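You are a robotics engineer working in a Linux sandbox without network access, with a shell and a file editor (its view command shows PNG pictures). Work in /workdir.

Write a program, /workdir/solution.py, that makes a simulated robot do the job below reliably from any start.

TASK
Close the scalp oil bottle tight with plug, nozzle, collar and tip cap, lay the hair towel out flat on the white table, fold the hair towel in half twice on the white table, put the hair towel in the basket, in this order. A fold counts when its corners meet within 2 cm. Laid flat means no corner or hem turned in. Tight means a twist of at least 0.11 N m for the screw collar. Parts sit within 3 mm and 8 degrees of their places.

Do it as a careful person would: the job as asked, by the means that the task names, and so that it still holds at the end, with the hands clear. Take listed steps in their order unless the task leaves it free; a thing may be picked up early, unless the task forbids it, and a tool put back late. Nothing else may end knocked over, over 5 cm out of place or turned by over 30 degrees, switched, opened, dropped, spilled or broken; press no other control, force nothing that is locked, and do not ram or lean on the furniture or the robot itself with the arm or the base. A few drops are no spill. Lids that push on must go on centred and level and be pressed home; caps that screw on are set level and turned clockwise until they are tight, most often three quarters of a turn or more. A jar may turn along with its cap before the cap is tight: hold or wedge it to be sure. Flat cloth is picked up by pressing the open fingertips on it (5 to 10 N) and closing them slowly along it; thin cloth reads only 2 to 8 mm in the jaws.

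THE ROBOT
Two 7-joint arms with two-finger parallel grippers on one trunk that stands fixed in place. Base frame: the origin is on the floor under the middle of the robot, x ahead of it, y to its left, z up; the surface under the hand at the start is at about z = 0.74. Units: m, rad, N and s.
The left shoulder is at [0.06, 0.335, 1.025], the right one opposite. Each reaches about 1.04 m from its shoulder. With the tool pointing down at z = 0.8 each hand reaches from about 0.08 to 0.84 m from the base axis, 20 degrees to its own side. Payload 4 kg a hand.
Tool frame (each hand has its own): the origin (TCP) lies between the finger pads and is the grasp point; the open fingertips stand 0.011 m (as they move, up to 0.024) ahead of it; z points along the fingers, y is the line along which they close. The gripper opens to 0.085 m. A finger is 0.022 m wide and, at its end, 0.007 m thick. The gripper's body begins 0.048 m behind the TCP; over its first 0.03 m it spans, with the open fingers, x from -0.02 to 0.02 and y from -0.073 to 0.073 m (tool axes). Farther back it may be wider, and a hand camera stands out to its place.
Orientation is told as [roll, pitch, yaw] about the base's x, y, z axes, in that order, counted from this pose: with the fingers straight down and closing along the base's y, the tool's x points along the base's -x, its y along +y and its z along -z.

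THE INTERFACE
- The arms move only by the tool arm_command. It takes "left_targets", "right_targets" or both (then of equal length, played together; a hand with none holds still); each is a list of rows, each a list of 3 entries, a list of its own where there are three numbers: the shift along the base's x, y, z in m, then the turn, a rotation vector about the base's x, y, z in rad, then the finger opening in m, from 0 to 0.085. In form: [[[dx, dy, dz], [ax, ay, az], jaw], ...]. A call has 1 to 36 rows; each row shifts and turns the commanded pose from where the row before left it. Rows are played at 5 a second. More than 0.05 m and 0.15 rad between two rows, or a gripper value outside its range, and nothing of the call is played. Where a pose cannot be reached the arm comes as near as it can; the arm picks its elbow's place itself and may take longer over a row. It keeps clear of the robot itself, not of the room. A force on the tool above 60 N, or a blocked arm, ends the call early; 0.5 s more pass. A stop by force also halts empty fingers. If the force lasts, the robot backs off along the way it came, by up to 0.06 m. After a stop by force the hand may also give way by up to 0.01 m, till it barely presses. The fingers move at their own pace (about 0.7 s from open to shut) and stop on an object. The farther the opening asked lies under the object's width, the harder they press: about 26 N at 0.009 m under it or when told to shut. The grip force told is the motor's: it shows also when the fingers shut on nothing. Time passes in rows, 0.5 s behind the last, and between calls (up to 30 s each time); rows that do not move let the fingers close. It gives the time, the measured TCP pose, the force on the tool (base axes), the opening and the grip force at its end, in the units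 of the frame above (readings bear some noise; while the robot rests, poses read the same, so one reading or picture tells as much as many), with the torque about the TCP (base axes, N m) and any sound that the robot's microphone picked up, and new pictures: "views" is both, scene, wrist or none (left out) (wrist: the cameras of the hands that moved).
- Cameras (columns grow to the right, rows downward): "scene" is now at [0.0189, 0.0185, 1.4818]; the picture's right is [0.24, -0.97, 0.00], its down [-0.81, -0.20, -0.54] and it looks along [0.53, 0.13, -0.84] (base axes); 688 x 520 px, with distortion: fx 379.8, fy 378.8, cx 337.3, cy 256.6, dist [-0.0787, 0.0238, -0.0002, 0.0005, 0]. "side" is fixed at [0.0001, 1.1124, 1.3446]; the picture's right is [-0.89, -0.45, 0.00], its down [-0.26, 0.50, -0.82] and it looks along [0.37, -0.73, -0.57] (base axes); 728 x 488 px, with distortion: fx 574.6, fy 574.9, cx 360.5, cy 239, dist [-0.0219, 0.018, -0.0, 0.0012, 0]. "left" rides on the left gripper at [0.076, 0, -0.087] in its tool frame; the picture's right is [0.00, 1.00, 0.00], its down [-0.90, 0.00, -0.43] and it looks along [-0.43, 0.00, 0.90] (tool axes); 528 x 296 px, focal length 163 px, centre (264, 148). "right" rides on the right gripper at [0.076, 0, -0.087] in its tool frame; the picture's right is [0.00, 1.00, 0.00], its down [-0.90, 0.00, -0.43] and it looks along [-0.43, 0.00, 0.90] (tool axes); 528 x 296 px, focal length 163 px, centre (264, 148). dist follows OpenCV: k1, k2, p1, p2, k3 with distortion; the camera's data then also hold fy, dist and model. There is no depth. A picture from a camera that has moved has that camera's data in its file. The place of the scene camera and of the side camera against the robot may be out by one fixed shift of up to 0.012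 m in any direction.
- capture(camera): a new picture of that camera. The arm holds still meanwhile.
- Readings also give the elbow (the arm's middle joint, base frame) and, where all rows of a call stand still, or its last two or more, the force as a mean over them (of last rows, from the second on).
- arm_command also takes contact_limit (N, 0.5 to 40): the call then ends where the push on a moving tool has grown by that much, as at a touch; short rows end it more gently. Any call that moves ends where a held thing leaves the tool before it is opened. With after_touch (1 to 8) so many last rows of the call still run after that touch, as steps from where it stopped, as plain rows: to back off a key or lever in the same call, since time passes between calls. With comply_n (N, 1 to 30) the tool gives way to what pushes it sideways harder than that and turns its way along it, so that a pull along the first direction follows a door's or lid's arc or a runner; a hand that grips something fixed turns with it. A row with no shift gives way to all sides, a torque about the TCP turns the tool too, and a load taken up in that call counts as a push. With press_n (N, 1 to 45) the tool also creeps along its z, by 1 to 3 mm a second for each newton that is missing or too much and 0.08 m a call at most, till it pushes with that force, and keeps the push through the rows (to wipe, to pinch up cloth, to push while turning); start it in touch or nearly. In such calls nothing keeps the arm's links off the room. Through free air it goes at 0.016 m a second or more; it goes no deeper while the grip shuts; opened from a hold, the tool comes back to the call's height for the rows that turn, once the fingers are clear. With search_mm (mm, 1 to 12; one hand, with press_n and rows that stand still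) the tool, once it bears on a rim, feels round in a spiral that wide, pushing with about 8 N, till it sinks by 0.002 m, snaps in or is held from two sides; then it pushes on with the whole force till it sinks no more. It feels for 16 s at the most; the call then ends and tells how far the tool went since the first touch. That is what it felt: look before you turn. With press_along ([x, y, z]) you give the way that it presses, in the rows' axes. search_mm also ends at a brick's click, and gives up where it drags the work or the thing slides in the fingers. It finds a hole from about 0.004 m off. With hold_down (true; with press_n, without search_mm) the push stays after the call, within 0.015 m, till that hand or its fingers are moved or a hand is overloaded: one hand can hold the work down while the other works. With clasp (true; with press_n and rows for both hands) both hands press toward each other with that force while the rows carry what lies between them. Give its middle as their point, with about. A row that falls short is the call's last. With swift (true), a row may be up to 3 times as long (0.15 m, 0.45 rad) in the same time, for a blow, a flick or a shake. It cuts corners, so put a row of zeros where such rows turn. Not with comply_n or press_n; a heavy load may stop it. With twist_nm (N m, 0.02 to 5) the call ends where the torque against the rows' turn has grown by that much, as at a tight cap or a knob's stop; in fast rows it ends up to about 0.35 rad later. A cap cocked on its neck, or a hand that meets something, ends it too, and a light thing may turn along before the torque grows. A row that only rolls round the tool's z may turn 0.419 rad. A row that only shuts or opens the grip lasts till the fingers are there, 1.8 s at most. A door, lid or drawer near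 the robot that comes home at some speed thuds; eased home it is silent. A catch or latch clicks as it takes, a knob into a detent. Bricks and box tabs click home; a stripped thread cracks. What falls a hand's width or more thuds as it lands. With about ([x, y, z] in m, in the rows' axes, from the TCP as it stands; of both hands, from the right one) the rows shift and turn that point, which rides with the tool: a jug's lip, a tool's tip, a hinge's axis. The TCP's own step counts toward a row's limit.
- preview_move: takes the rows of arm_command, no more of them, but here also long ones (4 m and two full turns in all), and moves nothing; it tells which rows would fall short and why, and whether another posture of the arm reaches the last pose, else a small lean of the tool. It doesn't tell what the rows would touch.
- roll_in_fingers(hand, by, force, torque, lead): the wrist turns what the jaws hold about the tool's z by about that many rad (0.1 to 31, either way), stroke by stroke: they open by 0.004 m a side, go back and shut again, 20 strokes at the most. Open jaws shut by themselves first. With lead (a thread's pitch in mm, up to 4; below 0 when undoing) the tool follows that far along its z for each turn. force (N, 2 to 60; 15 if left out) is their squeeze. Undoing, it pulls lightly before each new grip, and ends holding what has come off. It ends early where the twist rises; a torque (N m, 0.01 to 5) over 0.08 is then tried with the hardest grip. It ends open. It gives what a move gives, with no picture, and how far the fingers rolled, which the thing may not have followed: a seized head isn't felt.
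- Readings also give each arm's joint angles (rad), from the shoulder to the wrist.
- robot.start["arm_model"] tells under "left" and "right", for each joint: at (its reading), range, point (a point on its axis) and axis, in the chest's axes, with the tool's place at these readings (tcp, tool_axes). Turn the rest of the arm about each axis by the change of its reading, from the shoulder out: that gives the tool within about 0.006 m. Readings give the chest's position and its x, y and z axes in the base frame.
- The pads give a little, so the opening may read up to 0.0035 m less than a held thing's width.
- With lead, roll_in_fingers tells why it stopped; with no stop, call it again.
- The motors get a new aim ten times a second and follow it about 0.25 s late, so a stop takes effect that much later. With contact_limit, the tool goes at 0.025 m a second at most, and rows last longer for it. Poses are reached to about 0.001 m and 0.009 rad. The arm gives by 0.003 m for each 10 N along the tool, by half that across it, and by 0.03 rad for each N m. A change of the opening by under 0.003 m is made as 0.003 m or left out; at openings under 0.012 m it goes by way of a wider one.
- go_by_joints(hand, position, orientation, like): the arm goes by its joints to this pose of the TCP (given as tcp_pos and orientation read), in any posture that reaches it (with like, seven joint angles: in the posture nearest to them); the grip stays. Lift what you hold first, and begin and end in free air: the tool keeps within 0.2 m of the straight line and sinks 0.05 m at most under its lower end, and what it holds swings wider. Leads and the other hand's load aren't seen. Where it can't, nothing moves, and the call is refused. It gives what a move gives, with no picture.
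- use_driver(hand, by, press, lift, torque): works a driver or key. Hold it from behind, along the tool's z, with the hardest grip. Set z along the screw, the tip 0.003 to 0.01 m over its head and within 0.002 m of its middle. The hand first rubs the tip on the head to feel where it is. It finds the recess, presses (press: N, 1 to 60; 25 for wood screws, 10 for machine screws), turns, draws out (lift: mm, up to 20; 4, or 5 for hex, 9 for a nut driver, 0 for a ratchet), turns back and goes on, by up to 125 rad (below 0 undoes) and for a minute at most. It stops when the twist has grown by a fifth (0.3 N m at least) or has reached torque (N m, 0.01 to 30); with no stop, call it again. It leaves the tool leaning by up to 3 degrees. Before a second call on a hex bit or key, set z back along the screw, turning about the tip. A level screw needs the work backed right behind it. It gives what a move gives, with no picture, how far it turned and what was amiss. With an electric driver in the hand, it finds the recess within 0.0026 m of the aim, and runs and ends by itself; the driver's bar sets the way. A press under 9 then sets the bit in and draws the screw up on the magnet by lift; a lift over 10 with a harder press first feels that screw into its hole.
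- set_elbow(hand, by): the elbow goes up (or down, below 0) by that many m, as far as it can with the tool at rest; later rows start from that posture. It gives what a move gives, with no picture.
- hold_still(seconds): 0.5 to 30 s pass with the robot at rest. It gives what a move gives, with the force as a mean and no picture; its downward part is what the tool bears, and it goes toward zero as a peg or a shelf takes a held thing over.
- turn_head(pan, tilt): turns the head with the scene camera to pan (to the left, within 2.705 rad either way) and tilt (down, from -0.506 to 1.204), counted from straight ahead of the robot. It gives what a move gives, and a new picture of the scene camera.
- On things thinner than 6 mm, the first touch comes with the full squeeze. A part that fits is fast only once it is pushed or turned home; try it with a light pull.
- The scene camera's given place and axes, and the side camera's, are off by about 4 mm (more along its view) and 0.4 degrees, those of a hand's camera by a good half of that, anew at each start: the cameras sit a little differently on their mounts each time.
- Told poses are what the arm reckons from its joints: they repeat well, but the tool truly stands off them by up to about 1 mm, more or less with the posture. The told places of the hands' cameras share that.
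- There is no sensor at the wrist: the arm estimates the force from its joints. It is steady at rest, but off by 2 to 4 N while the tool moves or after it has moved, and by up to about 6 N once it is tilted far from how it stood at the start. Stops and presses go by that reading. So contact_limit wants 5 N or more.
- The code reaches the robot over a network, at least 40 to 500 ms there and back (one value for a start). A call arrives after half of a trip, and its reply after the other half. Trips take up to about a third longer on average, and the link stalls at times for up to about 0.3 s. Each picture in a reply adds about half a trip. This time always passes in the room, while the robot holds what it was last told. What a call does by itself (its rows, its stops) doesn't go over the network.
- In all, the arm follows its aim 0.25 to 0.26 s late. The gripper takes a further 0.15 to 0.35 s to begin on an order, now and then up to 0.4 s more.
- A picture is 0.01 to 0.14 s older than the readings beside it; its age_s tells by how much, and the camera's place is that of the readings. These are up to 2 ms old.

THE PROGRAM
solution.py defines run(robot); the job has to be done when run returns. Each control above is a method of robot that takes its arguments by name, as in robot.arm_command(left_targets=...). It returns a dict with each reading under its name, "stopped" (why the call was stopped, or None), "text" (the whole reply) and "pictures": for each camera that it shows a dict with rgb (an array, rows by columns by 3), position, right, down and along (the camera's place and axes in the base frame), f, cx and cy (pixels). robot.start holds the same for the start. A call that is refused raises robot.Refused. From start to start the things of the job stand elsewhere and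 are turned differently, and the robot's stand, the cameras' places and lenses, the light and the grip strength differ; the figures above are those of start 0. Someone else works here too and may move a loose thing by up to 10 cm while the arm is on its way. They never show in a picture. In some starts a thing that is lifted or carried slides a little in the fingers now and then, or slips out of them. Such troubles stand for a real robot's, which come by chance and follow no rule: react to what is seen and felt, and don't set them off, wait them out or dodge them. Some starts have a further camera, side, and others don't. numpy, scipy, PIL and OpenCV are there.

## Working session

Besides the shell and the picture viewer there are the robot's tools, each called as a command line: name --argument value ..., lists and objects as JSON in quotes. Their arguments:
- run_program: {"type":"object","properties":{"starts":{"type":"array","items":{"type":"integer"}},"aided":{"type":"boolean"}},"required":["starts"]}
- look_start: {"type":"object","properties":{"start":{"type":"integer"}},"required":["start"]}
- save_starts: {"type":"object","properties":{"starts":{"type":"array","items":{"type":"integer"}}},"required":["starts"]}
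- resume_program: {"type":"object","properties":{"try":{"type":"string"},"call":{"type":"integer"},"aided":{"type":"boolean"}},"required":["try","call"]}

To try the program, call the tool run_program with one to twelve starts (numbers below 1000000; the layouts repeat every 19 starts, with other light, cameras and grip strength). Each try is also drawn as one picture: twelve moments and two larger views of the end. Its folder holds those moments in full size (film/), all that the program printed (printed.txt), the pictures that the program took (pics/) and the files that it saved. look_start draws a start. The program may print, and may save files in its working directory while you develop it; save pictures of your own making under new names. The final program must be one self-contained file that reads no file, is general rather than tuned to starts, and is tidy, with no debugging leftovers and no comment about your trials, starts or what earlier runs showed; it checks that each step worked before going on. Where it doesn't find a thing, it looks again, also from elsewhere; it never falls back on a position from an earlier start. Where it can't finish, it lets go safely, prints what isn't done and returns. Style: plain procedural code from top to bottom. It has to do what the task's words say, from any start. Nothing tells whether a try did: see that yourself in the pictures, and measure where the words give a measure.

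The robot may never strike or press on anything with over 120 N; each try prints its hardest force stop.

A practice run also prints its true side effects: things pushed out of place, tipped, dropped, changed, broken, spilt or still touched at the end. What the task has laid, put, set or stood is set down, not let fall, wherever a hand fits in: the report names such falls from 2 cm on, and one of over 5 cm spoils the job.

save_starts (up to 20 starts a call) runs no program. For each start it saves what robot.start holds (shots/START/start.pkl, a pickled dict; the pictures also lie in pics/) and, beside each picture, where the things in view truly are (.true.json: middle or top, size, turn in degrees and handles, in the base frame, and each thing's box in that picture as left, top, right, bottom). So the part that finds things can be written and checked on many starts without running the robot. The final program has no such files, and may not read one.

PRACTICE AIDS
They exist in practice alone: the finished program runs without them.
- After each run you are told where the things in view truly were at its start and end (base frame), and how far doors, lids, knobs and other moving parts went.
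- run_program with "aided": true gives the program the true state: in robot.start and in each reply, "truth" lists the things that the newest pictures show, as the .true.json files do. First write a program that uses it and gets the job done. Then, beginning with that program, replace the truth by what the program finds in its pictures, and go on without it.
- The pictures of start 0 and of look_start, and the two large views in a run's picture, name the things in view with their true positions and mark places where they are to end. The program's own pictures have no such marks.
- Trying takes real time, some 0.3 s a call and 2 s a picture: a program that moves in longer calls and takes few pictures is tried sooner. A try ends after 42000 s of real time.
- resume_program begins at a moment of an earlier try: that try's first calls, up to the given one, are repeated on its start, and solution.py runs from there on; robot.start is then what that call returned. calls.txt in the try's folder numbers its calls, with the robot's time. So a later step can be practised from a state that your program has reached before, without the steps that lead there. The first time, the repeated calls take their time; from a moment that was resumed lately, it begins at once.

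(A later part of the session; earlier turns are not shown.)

```bash
cd /workdir; cat dev/s3.py dev/s5.py dev/dbg2.py dev/rf.py dev/rr.py dev/x2.py
```

```text
# The bottle

def tips_ahead(opening):
    """How far the fingertips stand ahead of the TCP at an opening."""
    return float(np.interp(opening, [0, 0.015, 0.03, 0.05, 0.06, OPEN], [0.024, 0.0238, 0.023, 0.0205, 0.019, 0.011]))


def grip_height(name):
    """The height of the TCP over the foot of a held thing."""
    return ROUND[name]["tips"] + tips_ahead(ROUND[name]["width"])


def has(hand, name):
    return holds(hand) and abs(width(hand) - ROUND[name]["width"]) < 0.0045


def release(robot, name):
    play(robot, {"left": still(ROUND[name]["width"] + 0.016)})
    move(robot, "left", raised("left"), step=0.03)


def pick(robot, name):
    """Grips a thing from above with the left hand and lifts it a little.

    On the closed bottle the fingers stay wider than the nozzle, so that they can't drag it over if the collar slips out."""
    for _ in range(3):
        yaw = locate(robot, name)
        if yaw is None:
            break
        xy, z = place[name], foot_at(place[name]) + grip_height(name)
        move(robot, "left", upright(xy, tcp("left")[2], yaw), upright(xy, z + 0.008, yaw), step=0.025, jaw=ROUND[name]["width"] + 0.018)
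        if not now["stopped"]:
            move(robot, "left", upright(xy, z, yaw))
            play(robot, {"left": still(0.023 if name == "closed bottle" else 0)})
            show("gripped " + name, "left")
        if has("left", name):
            move(robot, "left", upright(xy, z + 0.006, yaw), step=0.003)
            if has("left", name):
                return True
        release(robot, name)
    return False


def set_down(robot, name, xy):
    """Lowers the held thing till it stands, and lets it go."""
    z, yaw = foot_at(xy) + grip_height(name), pose_of("left")[3]
    move(robot, "left", upright(xy, z + 0.004, yaw), step=0.01)
    move(robot, "left", upright(xy, z - 0.002, yaw), step=0.003, contact_limit=6)
    release(robot, name)
    place[name] = xy


def carry_bottle(robot, name, goal):
    """Carries the bottle to a place, round the parts and the towel, just over the table and with a step over the tray's rim."""
    others = [place[part] for part in PARTS if place[part] is not None] + list(place["heap"][::10])
    for _ in range(4):
        if not pick(robot, name):
            break
        start, yaw = place[name], pose_of("left")[3]

        def way(via):
            return np.vstack([np.linspace(a, b, 2 + int(np.linalg.norm(b - a) / 0.014))[1:] for a, b in ((start, via), (via, goal))])

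        via = max(grid((start + goal) / 2, 0.2, 0.02).reshape(-1, 2), key=lambda via: min(least_gap(way(via), others), 0.055) - 0.0007 * len(way(via)))
        feet = [np.interp(abs(outside("tray", xy)), [0.033, 0.048], [TABLE + 0.018, foot_at(xy) + 0.006]) for xy in way(via)]
        move(robot, "left", *[upright(xy, foot + grip_height(name), yaw) for xy, foot in zip(way(via), feet)])
        peek(robot, "carried", name)
        if has("left", name) and not now["stopped"]:
            set_down(robot, name, goal)
            where(robot, "left", goal)
            return True
        release(robot, name)
        place[name] = tcp("left")[:2]
    return False


def holding_poses():
    """The right hand's pose round the bottle, nearly level, and the pose from which it gets there."""
    way, lean = toward(place["yaw"]), np.radians(85)
    hold = np.array([*(place["bottle"] - 0.006 * way), TABLE + 0.048, place["yaw"] + np.pi, lean * way[1], -lean * way[0]])
    return hold, shifted(hold, *(-0.09 * way))


def hold_bottle(robot):
    """Grips the bottle's body from the side with the right hand."""
    for _ in range(3):
        if locate(robot, "bottle") is None:
            break
        back = holding_poses()[1]
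        move(robot, "right", shifted(back, dz=0.12), back, jaw=OPEN)
        seen = place["bottle"]
        if locate(robot, "bottle") is not None and np.linalg.norm(place["bottle"] - seen) < 0.01:
            move(robot, "right", holding_poses()[0], step=0.02)
            play(robot, {"right": still(0)})
            show("holding", "right")
            if has("right", "bottle"):
                return True
            play(robot, {"right": still(OPEN)})
        move(robot, "right", back, shifted(back, dz=0.12))
    return False


def top_is(robot, name):
    """Whether the held bottle shows this part on top; notes where its axis stands."""
    thing = ROUND[name]
    foot, (z, radius) = TABLE + thing["seat"], thing["disc"]
    picture = look_down(robot, place["bottle"], foot + thing["ring"][0], place["yaw"])
    middle, share = round_middle(picture, thing, foot, place["bottle"])
    coloured = within(tones(sample(picture, middle + 0.8 * radius * toward(np.arange(24) * np.pi / 12).T, foot + z)), thing["tones"]).mean()
    measured("top " + name, middle, share, coloured)
    if share > 0.3:
        place["bottle"] = middle
    return share > 0.3 and coloured > 0.4


def set_on_bottle(robot, name):
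    """Lowers the held part onto the bottle, and feels for its seat where it doesn't sink in by itself.

    A part that has slid in the fingers leaves the hand standing a little higher."""
    lead_in = {"plug": 0.0075, "nozzle": 0.003, "collar": 0.0095, "cap": 0.0075}[name]
    home, neck, yaw = TABLE + ROUND[name]["seat"] + grip_height(name), place["bottle"] + V["miss"].get(name, 0), place["yaw"]
    over = home + (0.06 if name == "collar" else 0.018)
    move(robot, "left", raised("left"), upright(neck, max(CLEAR, over), yaw), upright(neck, over + 0.005, yaw), step=0.035)
    peek(robot, "brought", name)
    if not has("left", name):
        return False
    move(robot, "left", upright(neck, over, yaw))
    move(robot, "left", upright(neck, home - 0.002, yaw), step=0.004, contact_limit=6)
    show("touch %.1f" % (1000 * (tcp("left")[2] - home)), "left")
    play(robot, {"left": still(0, 3)}, press_n=9)
    show("light %.1f" % (1000 * (tcp("left")[2] - home)), "left")
    if tcp("left")[2] > home + lead_in:
        play(robot, {"left": still(0, 4)}, press_n=12, search_mm=4)
        show("search %.1f" % (1000 * (tcp("left")[2] - home)), "left")
    return has("left", name) and tcp("left")[2] < home + lead_in + 0.006


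def press_home(robot, name):
    """Presses the held plug or cap till it snaps, if need be with the shut fingertips on its top."""
    snapped = "snap" in play(robot, {"left": still(0, 8)}, press_n=26)["text"]
    show("pressed %.1f" % (1000 * (tcp("left")[2] - TABLE - ROUND[name]["seat"] - grip_height(name))), "left")
    release(robot, name)
    if snapped and not V["thumb"]:
        return True
    top = upright(place["bottle"], TABLE + ROUND[name]["seat"] + ROUND[name]["height"] + tips_ahead(0), place["yaw"])
    play(robot, {"left": still(0)})
    move(robot, "left", shifted(top, dz=0.012), step=0.02)
    move(robot, "left", top, step=0.004, contact_limit=6)
    snapped = "snap" in play(robot, {"left": still(0, 10)}, press_n=45)["text"]
    gap = tcp("left")[2] - top[2]
    show("thumb %.1f" % (1000 * gap), "left")
    move(robot, "left", raised("left"), step=0.02)
    return snapped or gap < 0.0015


def screw_tight(robot, name):
    """Turns the collar clockwise till it stands the twist asked for."""
    for _ in range(4):
        tight = "rose to the torque" in note(robot.roll_in_fingers(hand="left", by=14.0, force=15, torque=0.2, lead=3))["text"]
        show("rolled %.1f" % (1000 * (tcp("left")[2] - TABLE - ROUND[name]["seat"] - grip_height(name))), "left")
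        if tight:
            break
    release(robot, name)
    return tight


def fit(robot, name):
    """Takes a part from where it stands, puts it on the held bottle and makes it fast."""
    for _ in range(3):
        if not pick(robot, name):
            break
        if set_on_bottle(robot, name):
            fast = {"plug": press_home, "collar": screw_tight, "cap": press_home}.get(name)
            if fast is None:
                release(robot, name)
            if (fast is None or fast(robot, name)) and top_is(robot, name):
                place[name] = None
                return True
            break
        if holds("left"):
            move(robot, "left", raised("left"), upright(place[name], CLEAR, clear_yaw(name)), step=0.035)
            set_down(robot, name, place[name])
        else:
            place[name] = None
        top_is(robot, ("bottle", *PARTS)[PARTS.index(name)])
    return False


def close_bottle(robot):
    """Closes the bottle where both hands reach it, between the towel and the tray, and stands it back in its place."""
    if not search(robot, ("bottle", *PARTS)):
        print("The bottle or one of its parts is not to be seen.")
        return False
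    home = place["bottle"]
    spot = np.array([place["edge"] + 0.07, place["towel"][1] + 0.203])
    place["yaw"] = heading(spot - SHOULDER["right"][:2]) - 2 * np.pi
    if not (carry_bottle(robot, "bottle", spot) and hold_bottle(robot)):
        return False
    top_is(robot, "bottle")
    closed = all(fit(robot, name) for name in PARTS)
    back = holding_poses()[1]
    play(robot, {"right": still(OPEN)})
    move(robot, "right", back, shifted(back, dz=0.12), aside("right"))
    place["closed bottle"], place["yaw"] = place["bottle"], heading(home - spot) - np.pi
    return closed and carry_bottle(robot, "closed bottle", home)


# The job

def do_job(robot):
    """Does the steps in their order, and starts over with the towel where a fold comes undone. Gives how many are done."""
    if not survey(robot):
        print("The towel, the tray or the basket is not to be seen.")
        return 0
    if not close_bottle(robot):
        return 0
    log("BOTTLE", now["clock"])
    for _ in range(4):
        outline = flatten(robot)
        if outline is None:
            return 1
        log("FLAT", now["clock"])
        for folds in (0, 1):
            if outline is not None:
                outline = fold(robot, outline, folds)
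        if outline is not None and stow(robot, outline):
            return 4
    return 2 if outline is None else 3


def hands_off(robot):
    """Sets down what is still held, opens the fingers and draws the hands back."""
    for hand in filter(holds, HANDS):
        move(robot, hand, shifted(pose_of(hand), dz=TABLE + 0.03 - tcp(hand)[2]), step=0.005, contact_limit=8)
    for hand in HANDS:
        if tcp(hand)[2] < CLEAR - 0.01 or not jaws[hand]:
            play(robot, {hand: still(OPEN)})
            move(robot, hand, shifted(pose_of(hand), *(-0.1 * tool_axes(pose_of(hand))[:, 2])))


def run(robot):
    steps = ("close the bottle", "lay the towel out flat", "fold it twice", "put it in the basket")
    done = 0
    try:
        done = do_job(robot)
    except robot.Refused as refusal:
        print("The robot refused a move:", refusal)
    hands_off(robot)
    print("Not done: " + ", ".join(steps[done:]) + "." if steps[done:] else "The job is done.")


import time
T0 = time.time()
V = {"peek": True, "miss": {}, "thumb": False, "beyond1": (0.04, 0.044), "land1": ((0.075, 0.135), (0.03, 0.09), (0, 0.062)), "sweep1": None}
LOG = open("log.txt", "w")
known = {}
count = [0]


def log(*what):
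    print(*what, file=LOG, flush=True)


def brief(reply):
    return [l[:200] for l in reply.get("text", "").split("\n") if l and not any(l.startswith(k) for k in ("clock", "left_", "right_", "chest", "head", "left joints", "right joints"))]


def truth(name):
    return next((t for t in now.get("truth") or [] if name in t["name"]), None)


def watch(reply):
    if reply.get("stopped"):
        log("STOP", reply["clock"], reply["stopped"], *brief(reply))
    elif any("heard" in l for l in brief(reply)):
        log("SOUND", reply["clock"], *brief(reply))
    if not reply.get("pictures"):
        now["truth"] = None
    if time.time() - T0 > V.get("cap", 1e9):
        V["cap"] = 1e9
        raise TimeoutError("dev cap")


def shortfall(at, options):
    for hand, goal in at.items():
        miss = pose_of(hand) - goal
        if not now["stopped"] and (np.linalg.norm(miss[:3]) > 0.006 or np.linalg.norm(miss[3:]) > 0.05):
            log("SHORT", now["clock"], hand, goal.round(3).tolist(), miss.round(3).tolist(), now[hand + "_joint angles"], *brief(now))


def show(tag, *hands):
    for hand in hands:
        log(tag, "t", now["clock"], "r", round(time.time() - T0), hand[0], pose_of(hand).round(4).tolist(), "F", now[hand + "_force"], "w", now[hand + "_width"], now[hand + "_finger_force"], *brief(now))


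def measured(name, xy, share, coloured=None):
    key = {"bottle": "scalp oil bottle", "closed bottle": "collar", "cap": "tip cap"}.get(name.replace("top ", ""), name.replace("top ", ""))
    t = truth(key)
    log("measured", name, now["clock"], xy.round(4), "share", round(share, 2), coloured, t and ("err", ((xy - t["centre"][:2]) * 1000).round(1).tolist(), "z", t["centre"][2]))


def corners(tag):
    t = truth("hair towel")
    log("  ", tag, now["clock"], t and (np.array(t["own_corners"]) * 1000).round().astype(int).tolist(), t and t["lies_open"], "top", t and t["top_z"])
    return t and np.array(t["own_corners"])


def carried(hold, options):
    log("carry", now["clock"], [(pose_of(hand).round(3).tolist(), width(hand), now[hand + "_force"]) for hand in hold])
    if options.get("views"):
        corners("carried")


def seen(outline, picture, middle, z):
    count[0] += 1
    steps = np.arange(-0.4, 0.4, CELL)
    xy = np.stack(np.meshgrid(middle[0] - steps, middle[1] - steps, indexing="ij"), -1)
    im = np.nan_to_num(sample(picture, xy, z)).clip(0, 255).astype(np.uint8)[..., ::-1].copy()
    px = lambda p: tuple(int(round(v)) for v in ((middle - p[:2] + 0.4) / CELL)[::-1])
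    c = corners("look %d" % count[0])
    if outline is not None:
        for tip in tips_of(outline):
            cv2.circle(im, px(tip["xy"]), 4, (0, 0, 255), 1)
        log("   quad", (four_corners(outline) * 1000).round().astype(int).tolist(), "tips", [(t["xy"].round(3).tolist(), round(float(t["angle"]), 2)) for t in tips_of(outline)], "hems", [(round(h["body"], 1), round(float(h["flaw"]), 3)) for h in straight_hems(outline)])
    if c is not None:
        for p in c:
            cv2.circle(im, px(p), 2, (255, 0, 255), -1)
    cv2.imwrite("look%02d.png" % count[0], im)


def peek(robot, tag, name):
    key = {"bottle": "scalp oil bottle", "closed bottle": "scalp oil bottle", "cap": "tip cap"}.get(name, name)
    t = next((t for t in robot.capture(camera="left").get("truth") or [] if key in t["name"]), None) if V["peek"] else None
    log("peek", tag, name, now["clock"], width("left"), t and ((t["centre"] - tcp("left") + [0, 0, grip_height(name) - ROUND[name]["height"] / 2 if "bottle" not in name else grip_height(name) - .05]) * 1000).round(1), t and t["tilt"])




def where(robot, camera, goal=None):
    t = next((t for t in robot.capture(camera=camera).get("truth") or [] if "scalp oil bottle" in t["name"]), None) if V["peek"] else None
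    log("where", camera, now["clock"], goal, t and t["centre"], t and t["tilt"])


_job, _stow, _pinch, _look = do_job, stow, pinch, look_at_towel


def look_at_towel(robot, folds):
    out = _look(robot, folds)
    if count[0] in (1, 2, 3, 4):
        where(robot, "scene")
    return out


def close_up(robot, xy, tag):
    move(robot, "right", level_pose("right", (*xy, TABLE + 0.11), -np.pi / 2), views="wrist")
    p = now["pictures"]["right"]
    np.savez_compressed("close_%s.npz" % tag, rgb=p["rgb"].astype(np.float16), position=p["position"], axes=p["axes"], f=p["f"], cx=p["cx"], cy=p["cy"], corners=corners("close " + tag), xy=xy)


def stow(robot, outline):
    if not V.get("nudged"):
        V["nudged"] = True
        k = V["k"]
        corner = four_corners(outline)[3]
        move(robot, "left", aside("left"))
        xy = corner + [0.02, -0.075]
        move(robot, "right", level_pose("right", (*xy, TABLE + 0.19), -np.pi / 2), jaw=0)
        close_up(robot, xy, "0")
        h = (0.02, 0.016, 0.012)[k % 3]
        at = corner + ([0.03, -0.035] if k < 3 else [0.03, -0.065])
        for tag, by in (("1", (0, 0.008)), ("2", (-0.008, 0)), ("3", (0.008, -0.008))):
            low = level_pose("right", (*at, TABLE + h + tips_ahead(0)), -np.pi / 2)
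            move(robot, "right", shifted(low, dz=0.03), low, step=0.015)
            show("nudge %s h %.3f k %d" % (tag, h, k), "right")
            move(robot, "right", shifted(low, *by), shifted(low, *by), shifted(low, *by, 0.03), step=0.004)
            close_up(robot, xy, tag)
        outline = look_at_towel(robot, 2)
    return _stow(robot, outline)


def do_job(robot):
    V["k"] = int(robot.start["pictures"]["left"]["rgb"].sum()) % 6
    V["cap"] = 5400
    log("START", V["k"])
    try:
        return _job(robot)
    except TimeoutError:
        log("CAP")
        return 0


def restore(robot):
    for hand in HANDS:
        picture = robot.start["pictures"][hand]
        whites[hand], mounts[hand] = table_colour(picture["rgb"]), mount_error(picture)
    note(robot.start)
    b = np.array(V["basket"])
    place.update(edge=b[0] - 0.19, basket=(b, 0.0), towel=b + [0.06, 0.327])


def state(tag):
    t = truth("hair towel")
    if t:
        c = np.array(t["own_corners"]) * 1000
        c = c[V["order"]]
        d = c[:, :2] - c[0, :2]
        print(tag, "L1", c[0, :2].round().astype(int).tolist(), "x", d[1:, 0].round().astype(int).tolist(), "y", d[1:, 1].round().astype(int).tolist(), "z", (c[:, 2] - 740).round().astype(int).tolist(), "= %.0f" % np.linalg.norm(d[:, None] - d, axis=2).max(), "top", t["top_z"])


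def snap(robot, tag, hand="right"):
    note(robot.capture(camera=hand))
    cv2.imwrite("s_%s.png" % tag, now["pictures"][hand]["rgb"].clip(0, 255).astype(np.uint8)[..., ::-1])
    state(tag)


def profile(robot, tag, xy):
    """The near side seen from low and in front."""
    pose = upright(xy + [0.01, 0], TABLE + 0.06, 0.0)
    move(robot, "right", shifted(pose, dz=0.06), pose, jaw=OPEN)
    snap(robot, tag)
    move(robot, "right", shifted(pose, dz=0.06))


V.update(basket=(0.495, -0.138), order=[2, 1, 0, 3])


def true_corners():
    return np.array(truth("hair towel")["own_corners"])[V["order"]]


def creep(robot, tag, gap, by, press, tilt, inset=0.02, back=0.008, hand="left"):
    c = true_corners()
    edge = max(c[1, 1], c[2, 1])
    xy = np.array([c[:, 0].min() + inset, edge - back - gap / 2])
    def over(z):
        return upright(xy, TABLE + z, -np.pi) + [0, 0, 0, 0, -tilt, 0]
    move(robot, hand, over(0.09), over(0.046), jaw=gap, step=0.02)
    n = int(round(abs(by) / 0.004))
    d = np.sign(by) * 0.004
    rows = still(gap, 6) + [[[0, 0.0003 * np.sign(by) if i == 0 else d / 2, 0], [0, 0, 0], gap - d * (i + 1)] for i in range(n)]
    rows += [[[0, d / 2, 0], [0, 0, 0], gap - d * n]] + still(gap - d * n, 3)
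    play(robot, {hand: rows}, press_n=press)
    print(tag, "z", round(tcp(hand)[2] - TABLE - tips_ahead(width(hand)), 4), "w", width(hand), now[hand + "_force"], now["stopped"])
    snap(robot, tag + "a")
    move(robot, hand, shifted(pose_of(hand), dz=0.04), step=0.01)
    snap(robot, tag + "b")


def do_job(robot):
    restore(robot)
    outline = towel_outline(now["pictures"]["left"], place["towel"] + SHAPES[1]["middle"], TABLE + 0.008)
    fold_twice(robot, outline)
    travel(robot, {"right": [pose_at("right", (0.33, 0.13, 0.86), 0.3)]})
    snap(robot, "F2")
    creep(robot, "c1", 0.034, 0.012, 8, 0.09)
    creep(robot, "c2", 0.05, 0.012, 8, 0.06)
    creep(robot, "c3", 0.026, 0.012, 14, 0.12)
    return 4
```

```bash
cd /workdir; python3 tools/folds.py 041; cat tools/mont.py; ls runs | tail -30; ls runs/044_start23; cat runs/044_start23/printed.txt | tail -30
```

```text
20 k5 T D N? L FLAT@441 D1[225,297,222,305],006 D2[229,142,226,16,],0064
       F1 L[1,14] R[-7,12] | F2 x[1,4,6] y[14,6,-9]=24 | n1 x[1,3,5] y[13,5,-10]=23 | n2 x[1,3,4] y[14,6,-9]=23 | n3 x[0,3,5] y[13,5,-9]=23 | END x[-8,-9,-10] y[13,5,-11]=24
23 k0 T D N? L FLAT@417 D1[225,298,22,307],0051 D2[228,145,231,159],006
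       F1 L[1,12] R[-4,15] | F2 x[2,7,3] y[12,7,-17]=29 | n1 x[2,7,2] y[12,8,-17]=29 | n2 x[2,6,3] y[12,8,-16]=28 | n3 x[1,6,4] y[12,8,-16]=28 | END x[-1,-1,-5] y[13,7,-16]=29
29 k2 T D N? L FLAT@396 D1[225,298,222,306],0038 D2[232,142,224,161],0067
       F1 L[0,11] R[-4,13] | F2 x[-2,0,3] y[11,2,-17]=28 | n1 x[-1,0,3] y[11,2,-17]=28 | n2 x[0,1,4] y[11,2,-17]=28 | n3 x[-1,1,4] y[11,3,-16]=27 | END x[7,12,8] y[15,8,-13]=28
38 k3 T D N? L FLAT@457 D1[224,296,219,306],0074 D2[231,151,223,157],009
       F1 L[0,15] R[-6,15] | F2 x[-2,-2,3] y[15,15,5]=15 | n1 x[-1,-1,4] y[15,15,5]=15 | n2 x[0,-1,4] y[15,16,6]=16 | n3 x[-1,-2,3] y[15,16,4]=16 | END x[-14,-13,-11] y[11,14,1]=19
40 k1 T D N? L FLAT@391 D1[221,298,223,299],0043 D2[234,154,224,163],009
       F1 L[-2,5] R[1,10] | F2 x[-3,-6,-3] y[5,13,-4]=17 | n1 x[-3,-6,-5] y[5,13,-4]=17 | n2 x[-3,-6,-5] y[5,14,-3]=17 | n3 x[-2,-6,-4] y[5,13,-3]=16 | END x[6,3,-2] y[12,17,-1]=19
43 k0 T D N? L FLAT@385 D1[222,297,222,308],0043 D2[234,149,225,154],0056
       F1 L[0,14] R[0,17] | F2 x[0,7,7] y[15,18,12]=19 | n1 x[0,7,7] y[14,18,13]=19 | n2 x[0,7,6] y[14,17,13]=18 | n3 x[-1,6,7] y[15,19,12]=20 | END x[-10,-11,-23] y[12,13,5]=24
45 k2 T D N? L FLAT@471 D1[221,298,223,306],0047 D2[23,147,225,157],008
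       F1 L[-3,10] R[6,13] | F2 x[-3,1,3] y[10,9,-12]=23 | n1 x[-3,0,-1] y[10,9,-10]=20 | n2 x[-2,1,0] y[11,9,-10]=21 | n3 x[-3,0,0] y[10,9,-10]=20 | END x[4,11,5] y[14,14,-6]=21
49 k4 T D T D N? L FLAT@521 D1[227,298,22,305],006 D2[228,147,23,157],0071
       F1 L[-1,17] R[-4,14] | F2 x[-1,-1,-1] y[16,15,-4]=20 | n1 x[-1,0,-1] y[16,15,-4]=20 | n2 x[-1,0,-1] y[17,15,-3]=20 | n3 x[-2,-1,-1] y[17,15,-3]=20 | END x[9,9,-6] y[20,19,-6]=30
52 k1 T D N? L FLAT@422 D1[223,296,22,304],0039 D2[23,145,225,157],0073
       F1 L[0,11] R[-3,13] | F2 x[-1,-1,5] y[12,11,-7]=20 | n1 x[-1,-1,4] y[12,11,-7]=20 | n2 x[0,0,5] y[12,11,-6]=19 | n3 x[-2,-1,5] y[12,11,-6]=19 | END x[7,10,3] y[19,19,-1]=21
54 k2 T D N? L FLAT@401 D1[225,297,218,305],0051 D2[231,154,222,157],0099
       F1 L[-2,14] R[-5,14] | F2 x[-3,-3,2] y[14,13,-2]=17 | n1 x[-2,-3,1] y[13,12,-3]=16 | n2 x[-2,-3,0] y[14,13,-2]=16 | n3 x[-3,-3,0] y[14,12,-3]=17 | END x[11,11,-2] y[16,15,-8]=27
55 k0 T D N? T D N FLAT@458 D1[226,296,218,309],0074 D2[234,149,225,155],008
       F1 L[1,13] R[-7,18] | F2 x[1,1,11] y[13,12,10]=15 | n1 x[2,2,11] y[13,12,10]=15 | n2 x[2,2,9] y[13,12,10]=13 | n3 x[0,1,7] y[13,12,10]=13 | END x[-3,-4,-3] y[18,15,13]=18
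56 k3 T D N? L FLAT@415 D1[221,299,224,303],0049 D2[233,154,226,159],0085
       F1 L[-4,9] R[-1,10] | F2 x[-4,-5,-5] y[9,15,-3]=18 | n1 x[-3,-4,-5] y[9,16,-2]=18 | n2 x[-4,-5,-6] y[9,15,-2]=17 | n3 x[-4,-6,-6] y[8,15,-3]=18 | END x[-10,-11,-19] y[10,14,-10]=25
import cv2,sys,numpy as np,argparse
a=argparse.ArgumentParser(); a.add_argument('files',nargs='+'); a.add_argument('-c',type=int,default=3); a.add_argument('-s',type=float,default=1); a.add_argument('-x',default=None); a.add_argument('-o',default='v/a.png')
a=a.parse_args()
ims=[]
for f in a.files:
    im=cv2.imread(f)
    if a.x:
        l,t,r,b=map(int,a.x.split(',')); im=im[t:b,l:r]
    im=cv2.resize(im,None,fx=a.s,fy=a.s,interpolation=cv2.INTER_CUBIC if a.s>1 else cv2.INTER_AREA)
    p=f.split('/'); cv2.putText(im,(p[1] if len(p)>2 else '')+' '+p[-1][:-4],(3,12),0,0.42,(0,0,255),1)
    ims.append(im)
H=max(i.shape[0] for i in ims); W=max(i.shape[1] for i in ims)
ims=[cv2.copyMakeBorder(i,0,H-i.shape[0],0,W-i.shape[1],0) for i in ims]
c=min(a.c,len(ims))
while len(ims)%c: ims.append(ims[0]*0)
cv2.imwrite(a.o,np.vstack([np.hstack(ims[j:j+c]) for j in range(0,len(ims),c)]))
036_start33
036_start34
036_start36
040_start20
040_start23
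040_start29
040_start38
040_start40
040_start43
040_start45
040_start46
040_start47
040_start49
040_start52
040_start53
041_start20
041_start23
041_start29
041_start38
041_start40
041_start43
041_start45
041_start49
041_start52
041_start54
041_start55
041_start56
042_start23
043_start23
044_start23
calls.txt
film
film.png
log.txt
pics
printed.txt
s_F2.png
s_c1a.png
s_c1b.png
s_c2a.png
s_c2b.png
s_c3a.png
s_c3b.png
solution.py
F2 L1 [374, 335] x [2, 5, 1] y [12, 12, -3] z [3, 8, 15, 21] = 16 top 0.777
c1 z 0.011 w 0.0224 [0.7, -2.8, 9.1] None
c1a L1 [374, 337] x [2, 6, 2] y [8, 8, -4] z [2, 2, 5, 19] = 13 top 0.778
c1b L1 [375, 344] x [3, 6, 4] y [11, 11, -12] z [3, 7, 15, 48] = 23 top 0.788
c2 z 0.0114 w 0.0388 [1.1, -3.3, 8.3] None
c2a L1 [376, 344] x [3, 6, 1] y [8, 8, -1] z [2, 1, 4, 17] = 10 top 0.778
c2b L1 [378, 352] x [6, 7, 3] y [12, 11, -10] z [3, 6, 15, 49] = 22 top 0.789
c3 z 0.0102 w 0.0152 [2.3, -3.0, 14.3] None
c3a L1 [379, 354] x [8, 10, 2] y [8, 8, -2] z [2, 2, 5, 12] = 13 top 0.777
c3b L1 [379, 362] x [7, 8, -1] y [12, 11, -10] z [3, 6, 14, 48] = 23 top 0.796
The job is done.
```

```bash
cd /workdir; python3 tools/mont.py runs/044_start23/s_F2.png runs/044_start23/s_c1a.png runs/044_start23/s_c1b.png runs/044_start23/s_c2a.png -c 2 -s 1.5; ls runs/042_start23 runs/043_start23
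```

```text
runs/042_start23:
calls.txt
film
film.png
log.txt
look01.png
pics
printed.txt
s_1carry1.png
s_1carry2.png
s_2landed.png
s_3opened.png
s_4swept0.png
s_4swept1.png
s_4swept2.png
s_5up.png
s_6profile.png
solution.py

runs/043_start23:
calls.txt
film
film.png
log.txt
pics
printed.txt
s_F2.png
s_c1a.png
s_c1b.png
s_c2a.png
s_c2b.png
s_c3a.png
s_c3b.png
solution.py
```

View /workdir/v/a.png

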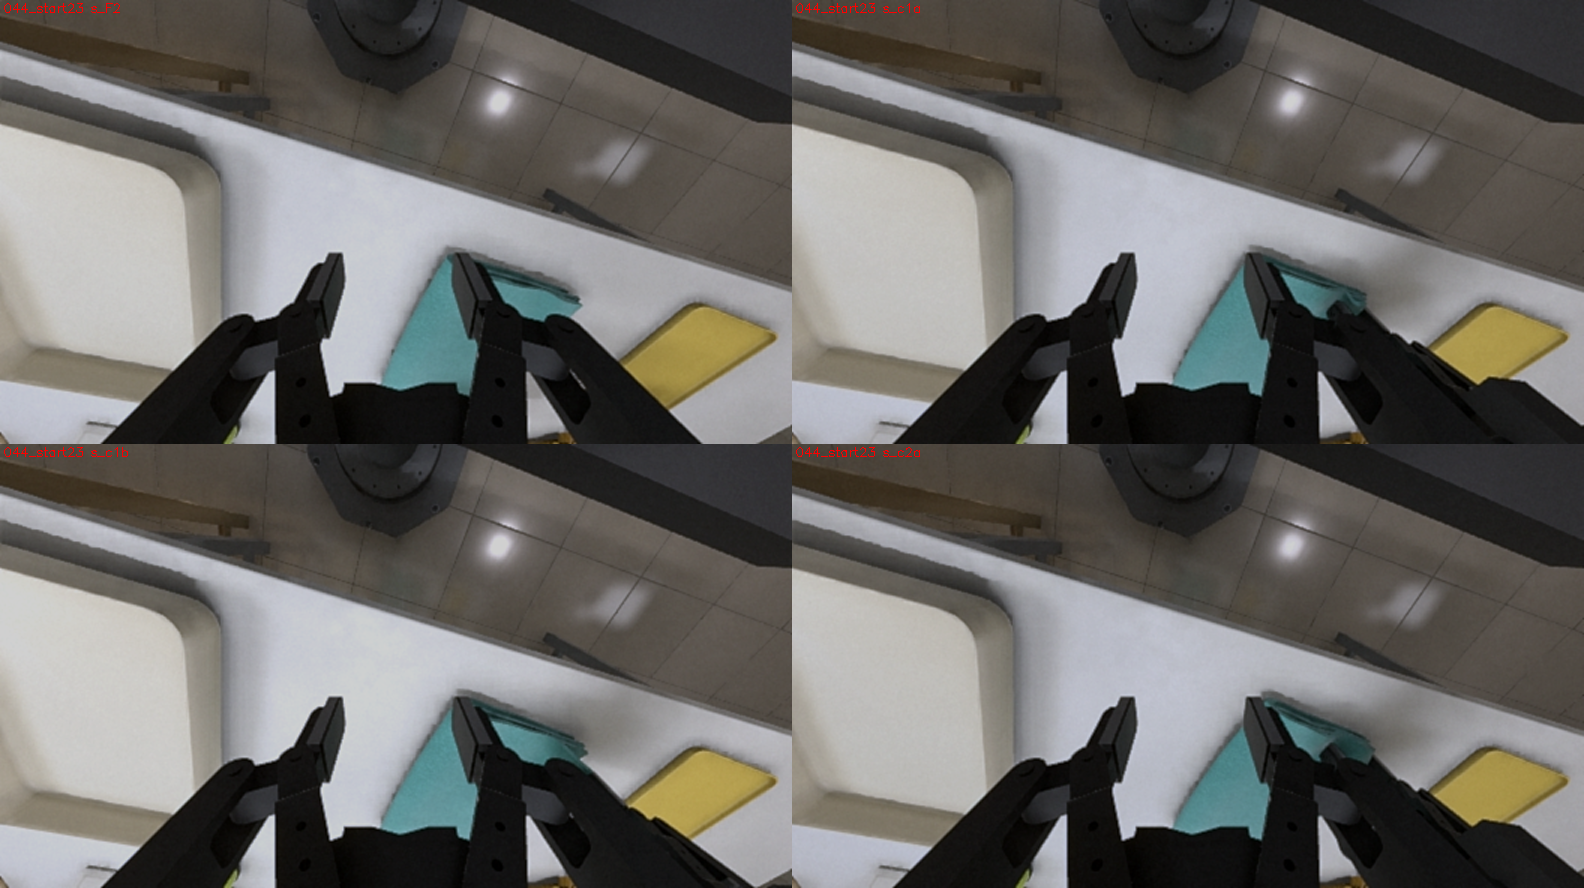

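```bash
cd /workdir; python3 tools/mont.py runs/042_start23/s_*.png -c 3 -s 1.2; cat runs/042_start23/printed.txt; cat dev/x1.py
```

```text
start L1 [363, 338] x [1, -5, -1] y [12, -279, -294] z [3, 8, 9, 8] = 306 top 0.758
1carry1 L1 [373, 334] x [2, -9, -2] y [11, -239, -241] z [3, 8, 61, 45] = 252 top 0.801
1carry2 L1 [373, 334] x [2, 3, 10] y [11, -45, -47] z [3, 8, 70, 54] = 59 top 0.81
2landed L1 [373, 334] x [2, 4, 11] y [11, -45, -47] z [3, 8, 71, 54] = 59 top 0.811
3opened L1 [373, 334] x [2, 8, 10] y [11, -37, -43] z [3, 8, 65, 60] = 55 top 0.805
4swept0 L1 [373, 334] x [2, 4, 4] y [12, 11, -9] z [3, 8, 15, 21] = 21 top 0.774
4swept1 L1 [373, 334] x [2, 4, 4] y [12, 11, -9] z [3, 8, 15, 21] = 21 top 0.774
4swept2 L1 [373, 334] x [2, 4, 4] y [12, 11, -9] z [3, 8, 15, 21] = 21 top 0.774
5up L1 [373, 334] x [2, 4, 4] y [12, 11, -9] z [3, 8, 15, 21] = 21 top 0.774
F2 L1 [373, 334] x [2, 4, 4] y [12, 11, -9] z [3, 8, 15, 21] = 21 top 0.774
6profile L1 [373, 334] x [2, 4, 4] y [12, 11, -9] z [3, 8, 15, 21] = 21 top 0.774
The job is done.


V.update(basket=(0.495, -0.138), order=[2, 1, 0, 3])


def let_go(robot, hands, sweep=None):
    snap(robot, "2landed")
    play(robot, {hand: still(0.058 if sweep is None else 0.03) for hand in hands})
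    snap(robot, "3opened")
    for i in range(3):
        travel(robot, {hand: [shifted(pose_of(hand), *(sweep / 3))] for hand in hands}, step=0.01, jaw=0.058)
        snap(robot, "4swept%d" % i)
    travel(robot, {hand: [shifted(pose_of(hand), dz=0.1)] for hand in hands}, step=0.03)
    snap(robot, "5up")


_carry = carry


def carry(robot, hold, stations, **options):
    out = _carry(robot, hold, stations, **options)
    if not options.get("views"):
        V["n"] = V.get("n", 0) + 1
        snap(robot, "1carry%d" % V["n"])
    return out


def do_job(robot):
    restore(robot)
    state("start")
    outline = towel_outline(now["pictures"]["left"], place["towel"] + SHAPES[1]["middle"], TABLE + 0.008)
    fold_twice(robot, outline)
    outline = look_at_towel(robot, 2)
    state("F2")
    c = four_corners(outline)
    profile(robot, "6profile", (c[0] + c[3]) / 2)
    return 4
```

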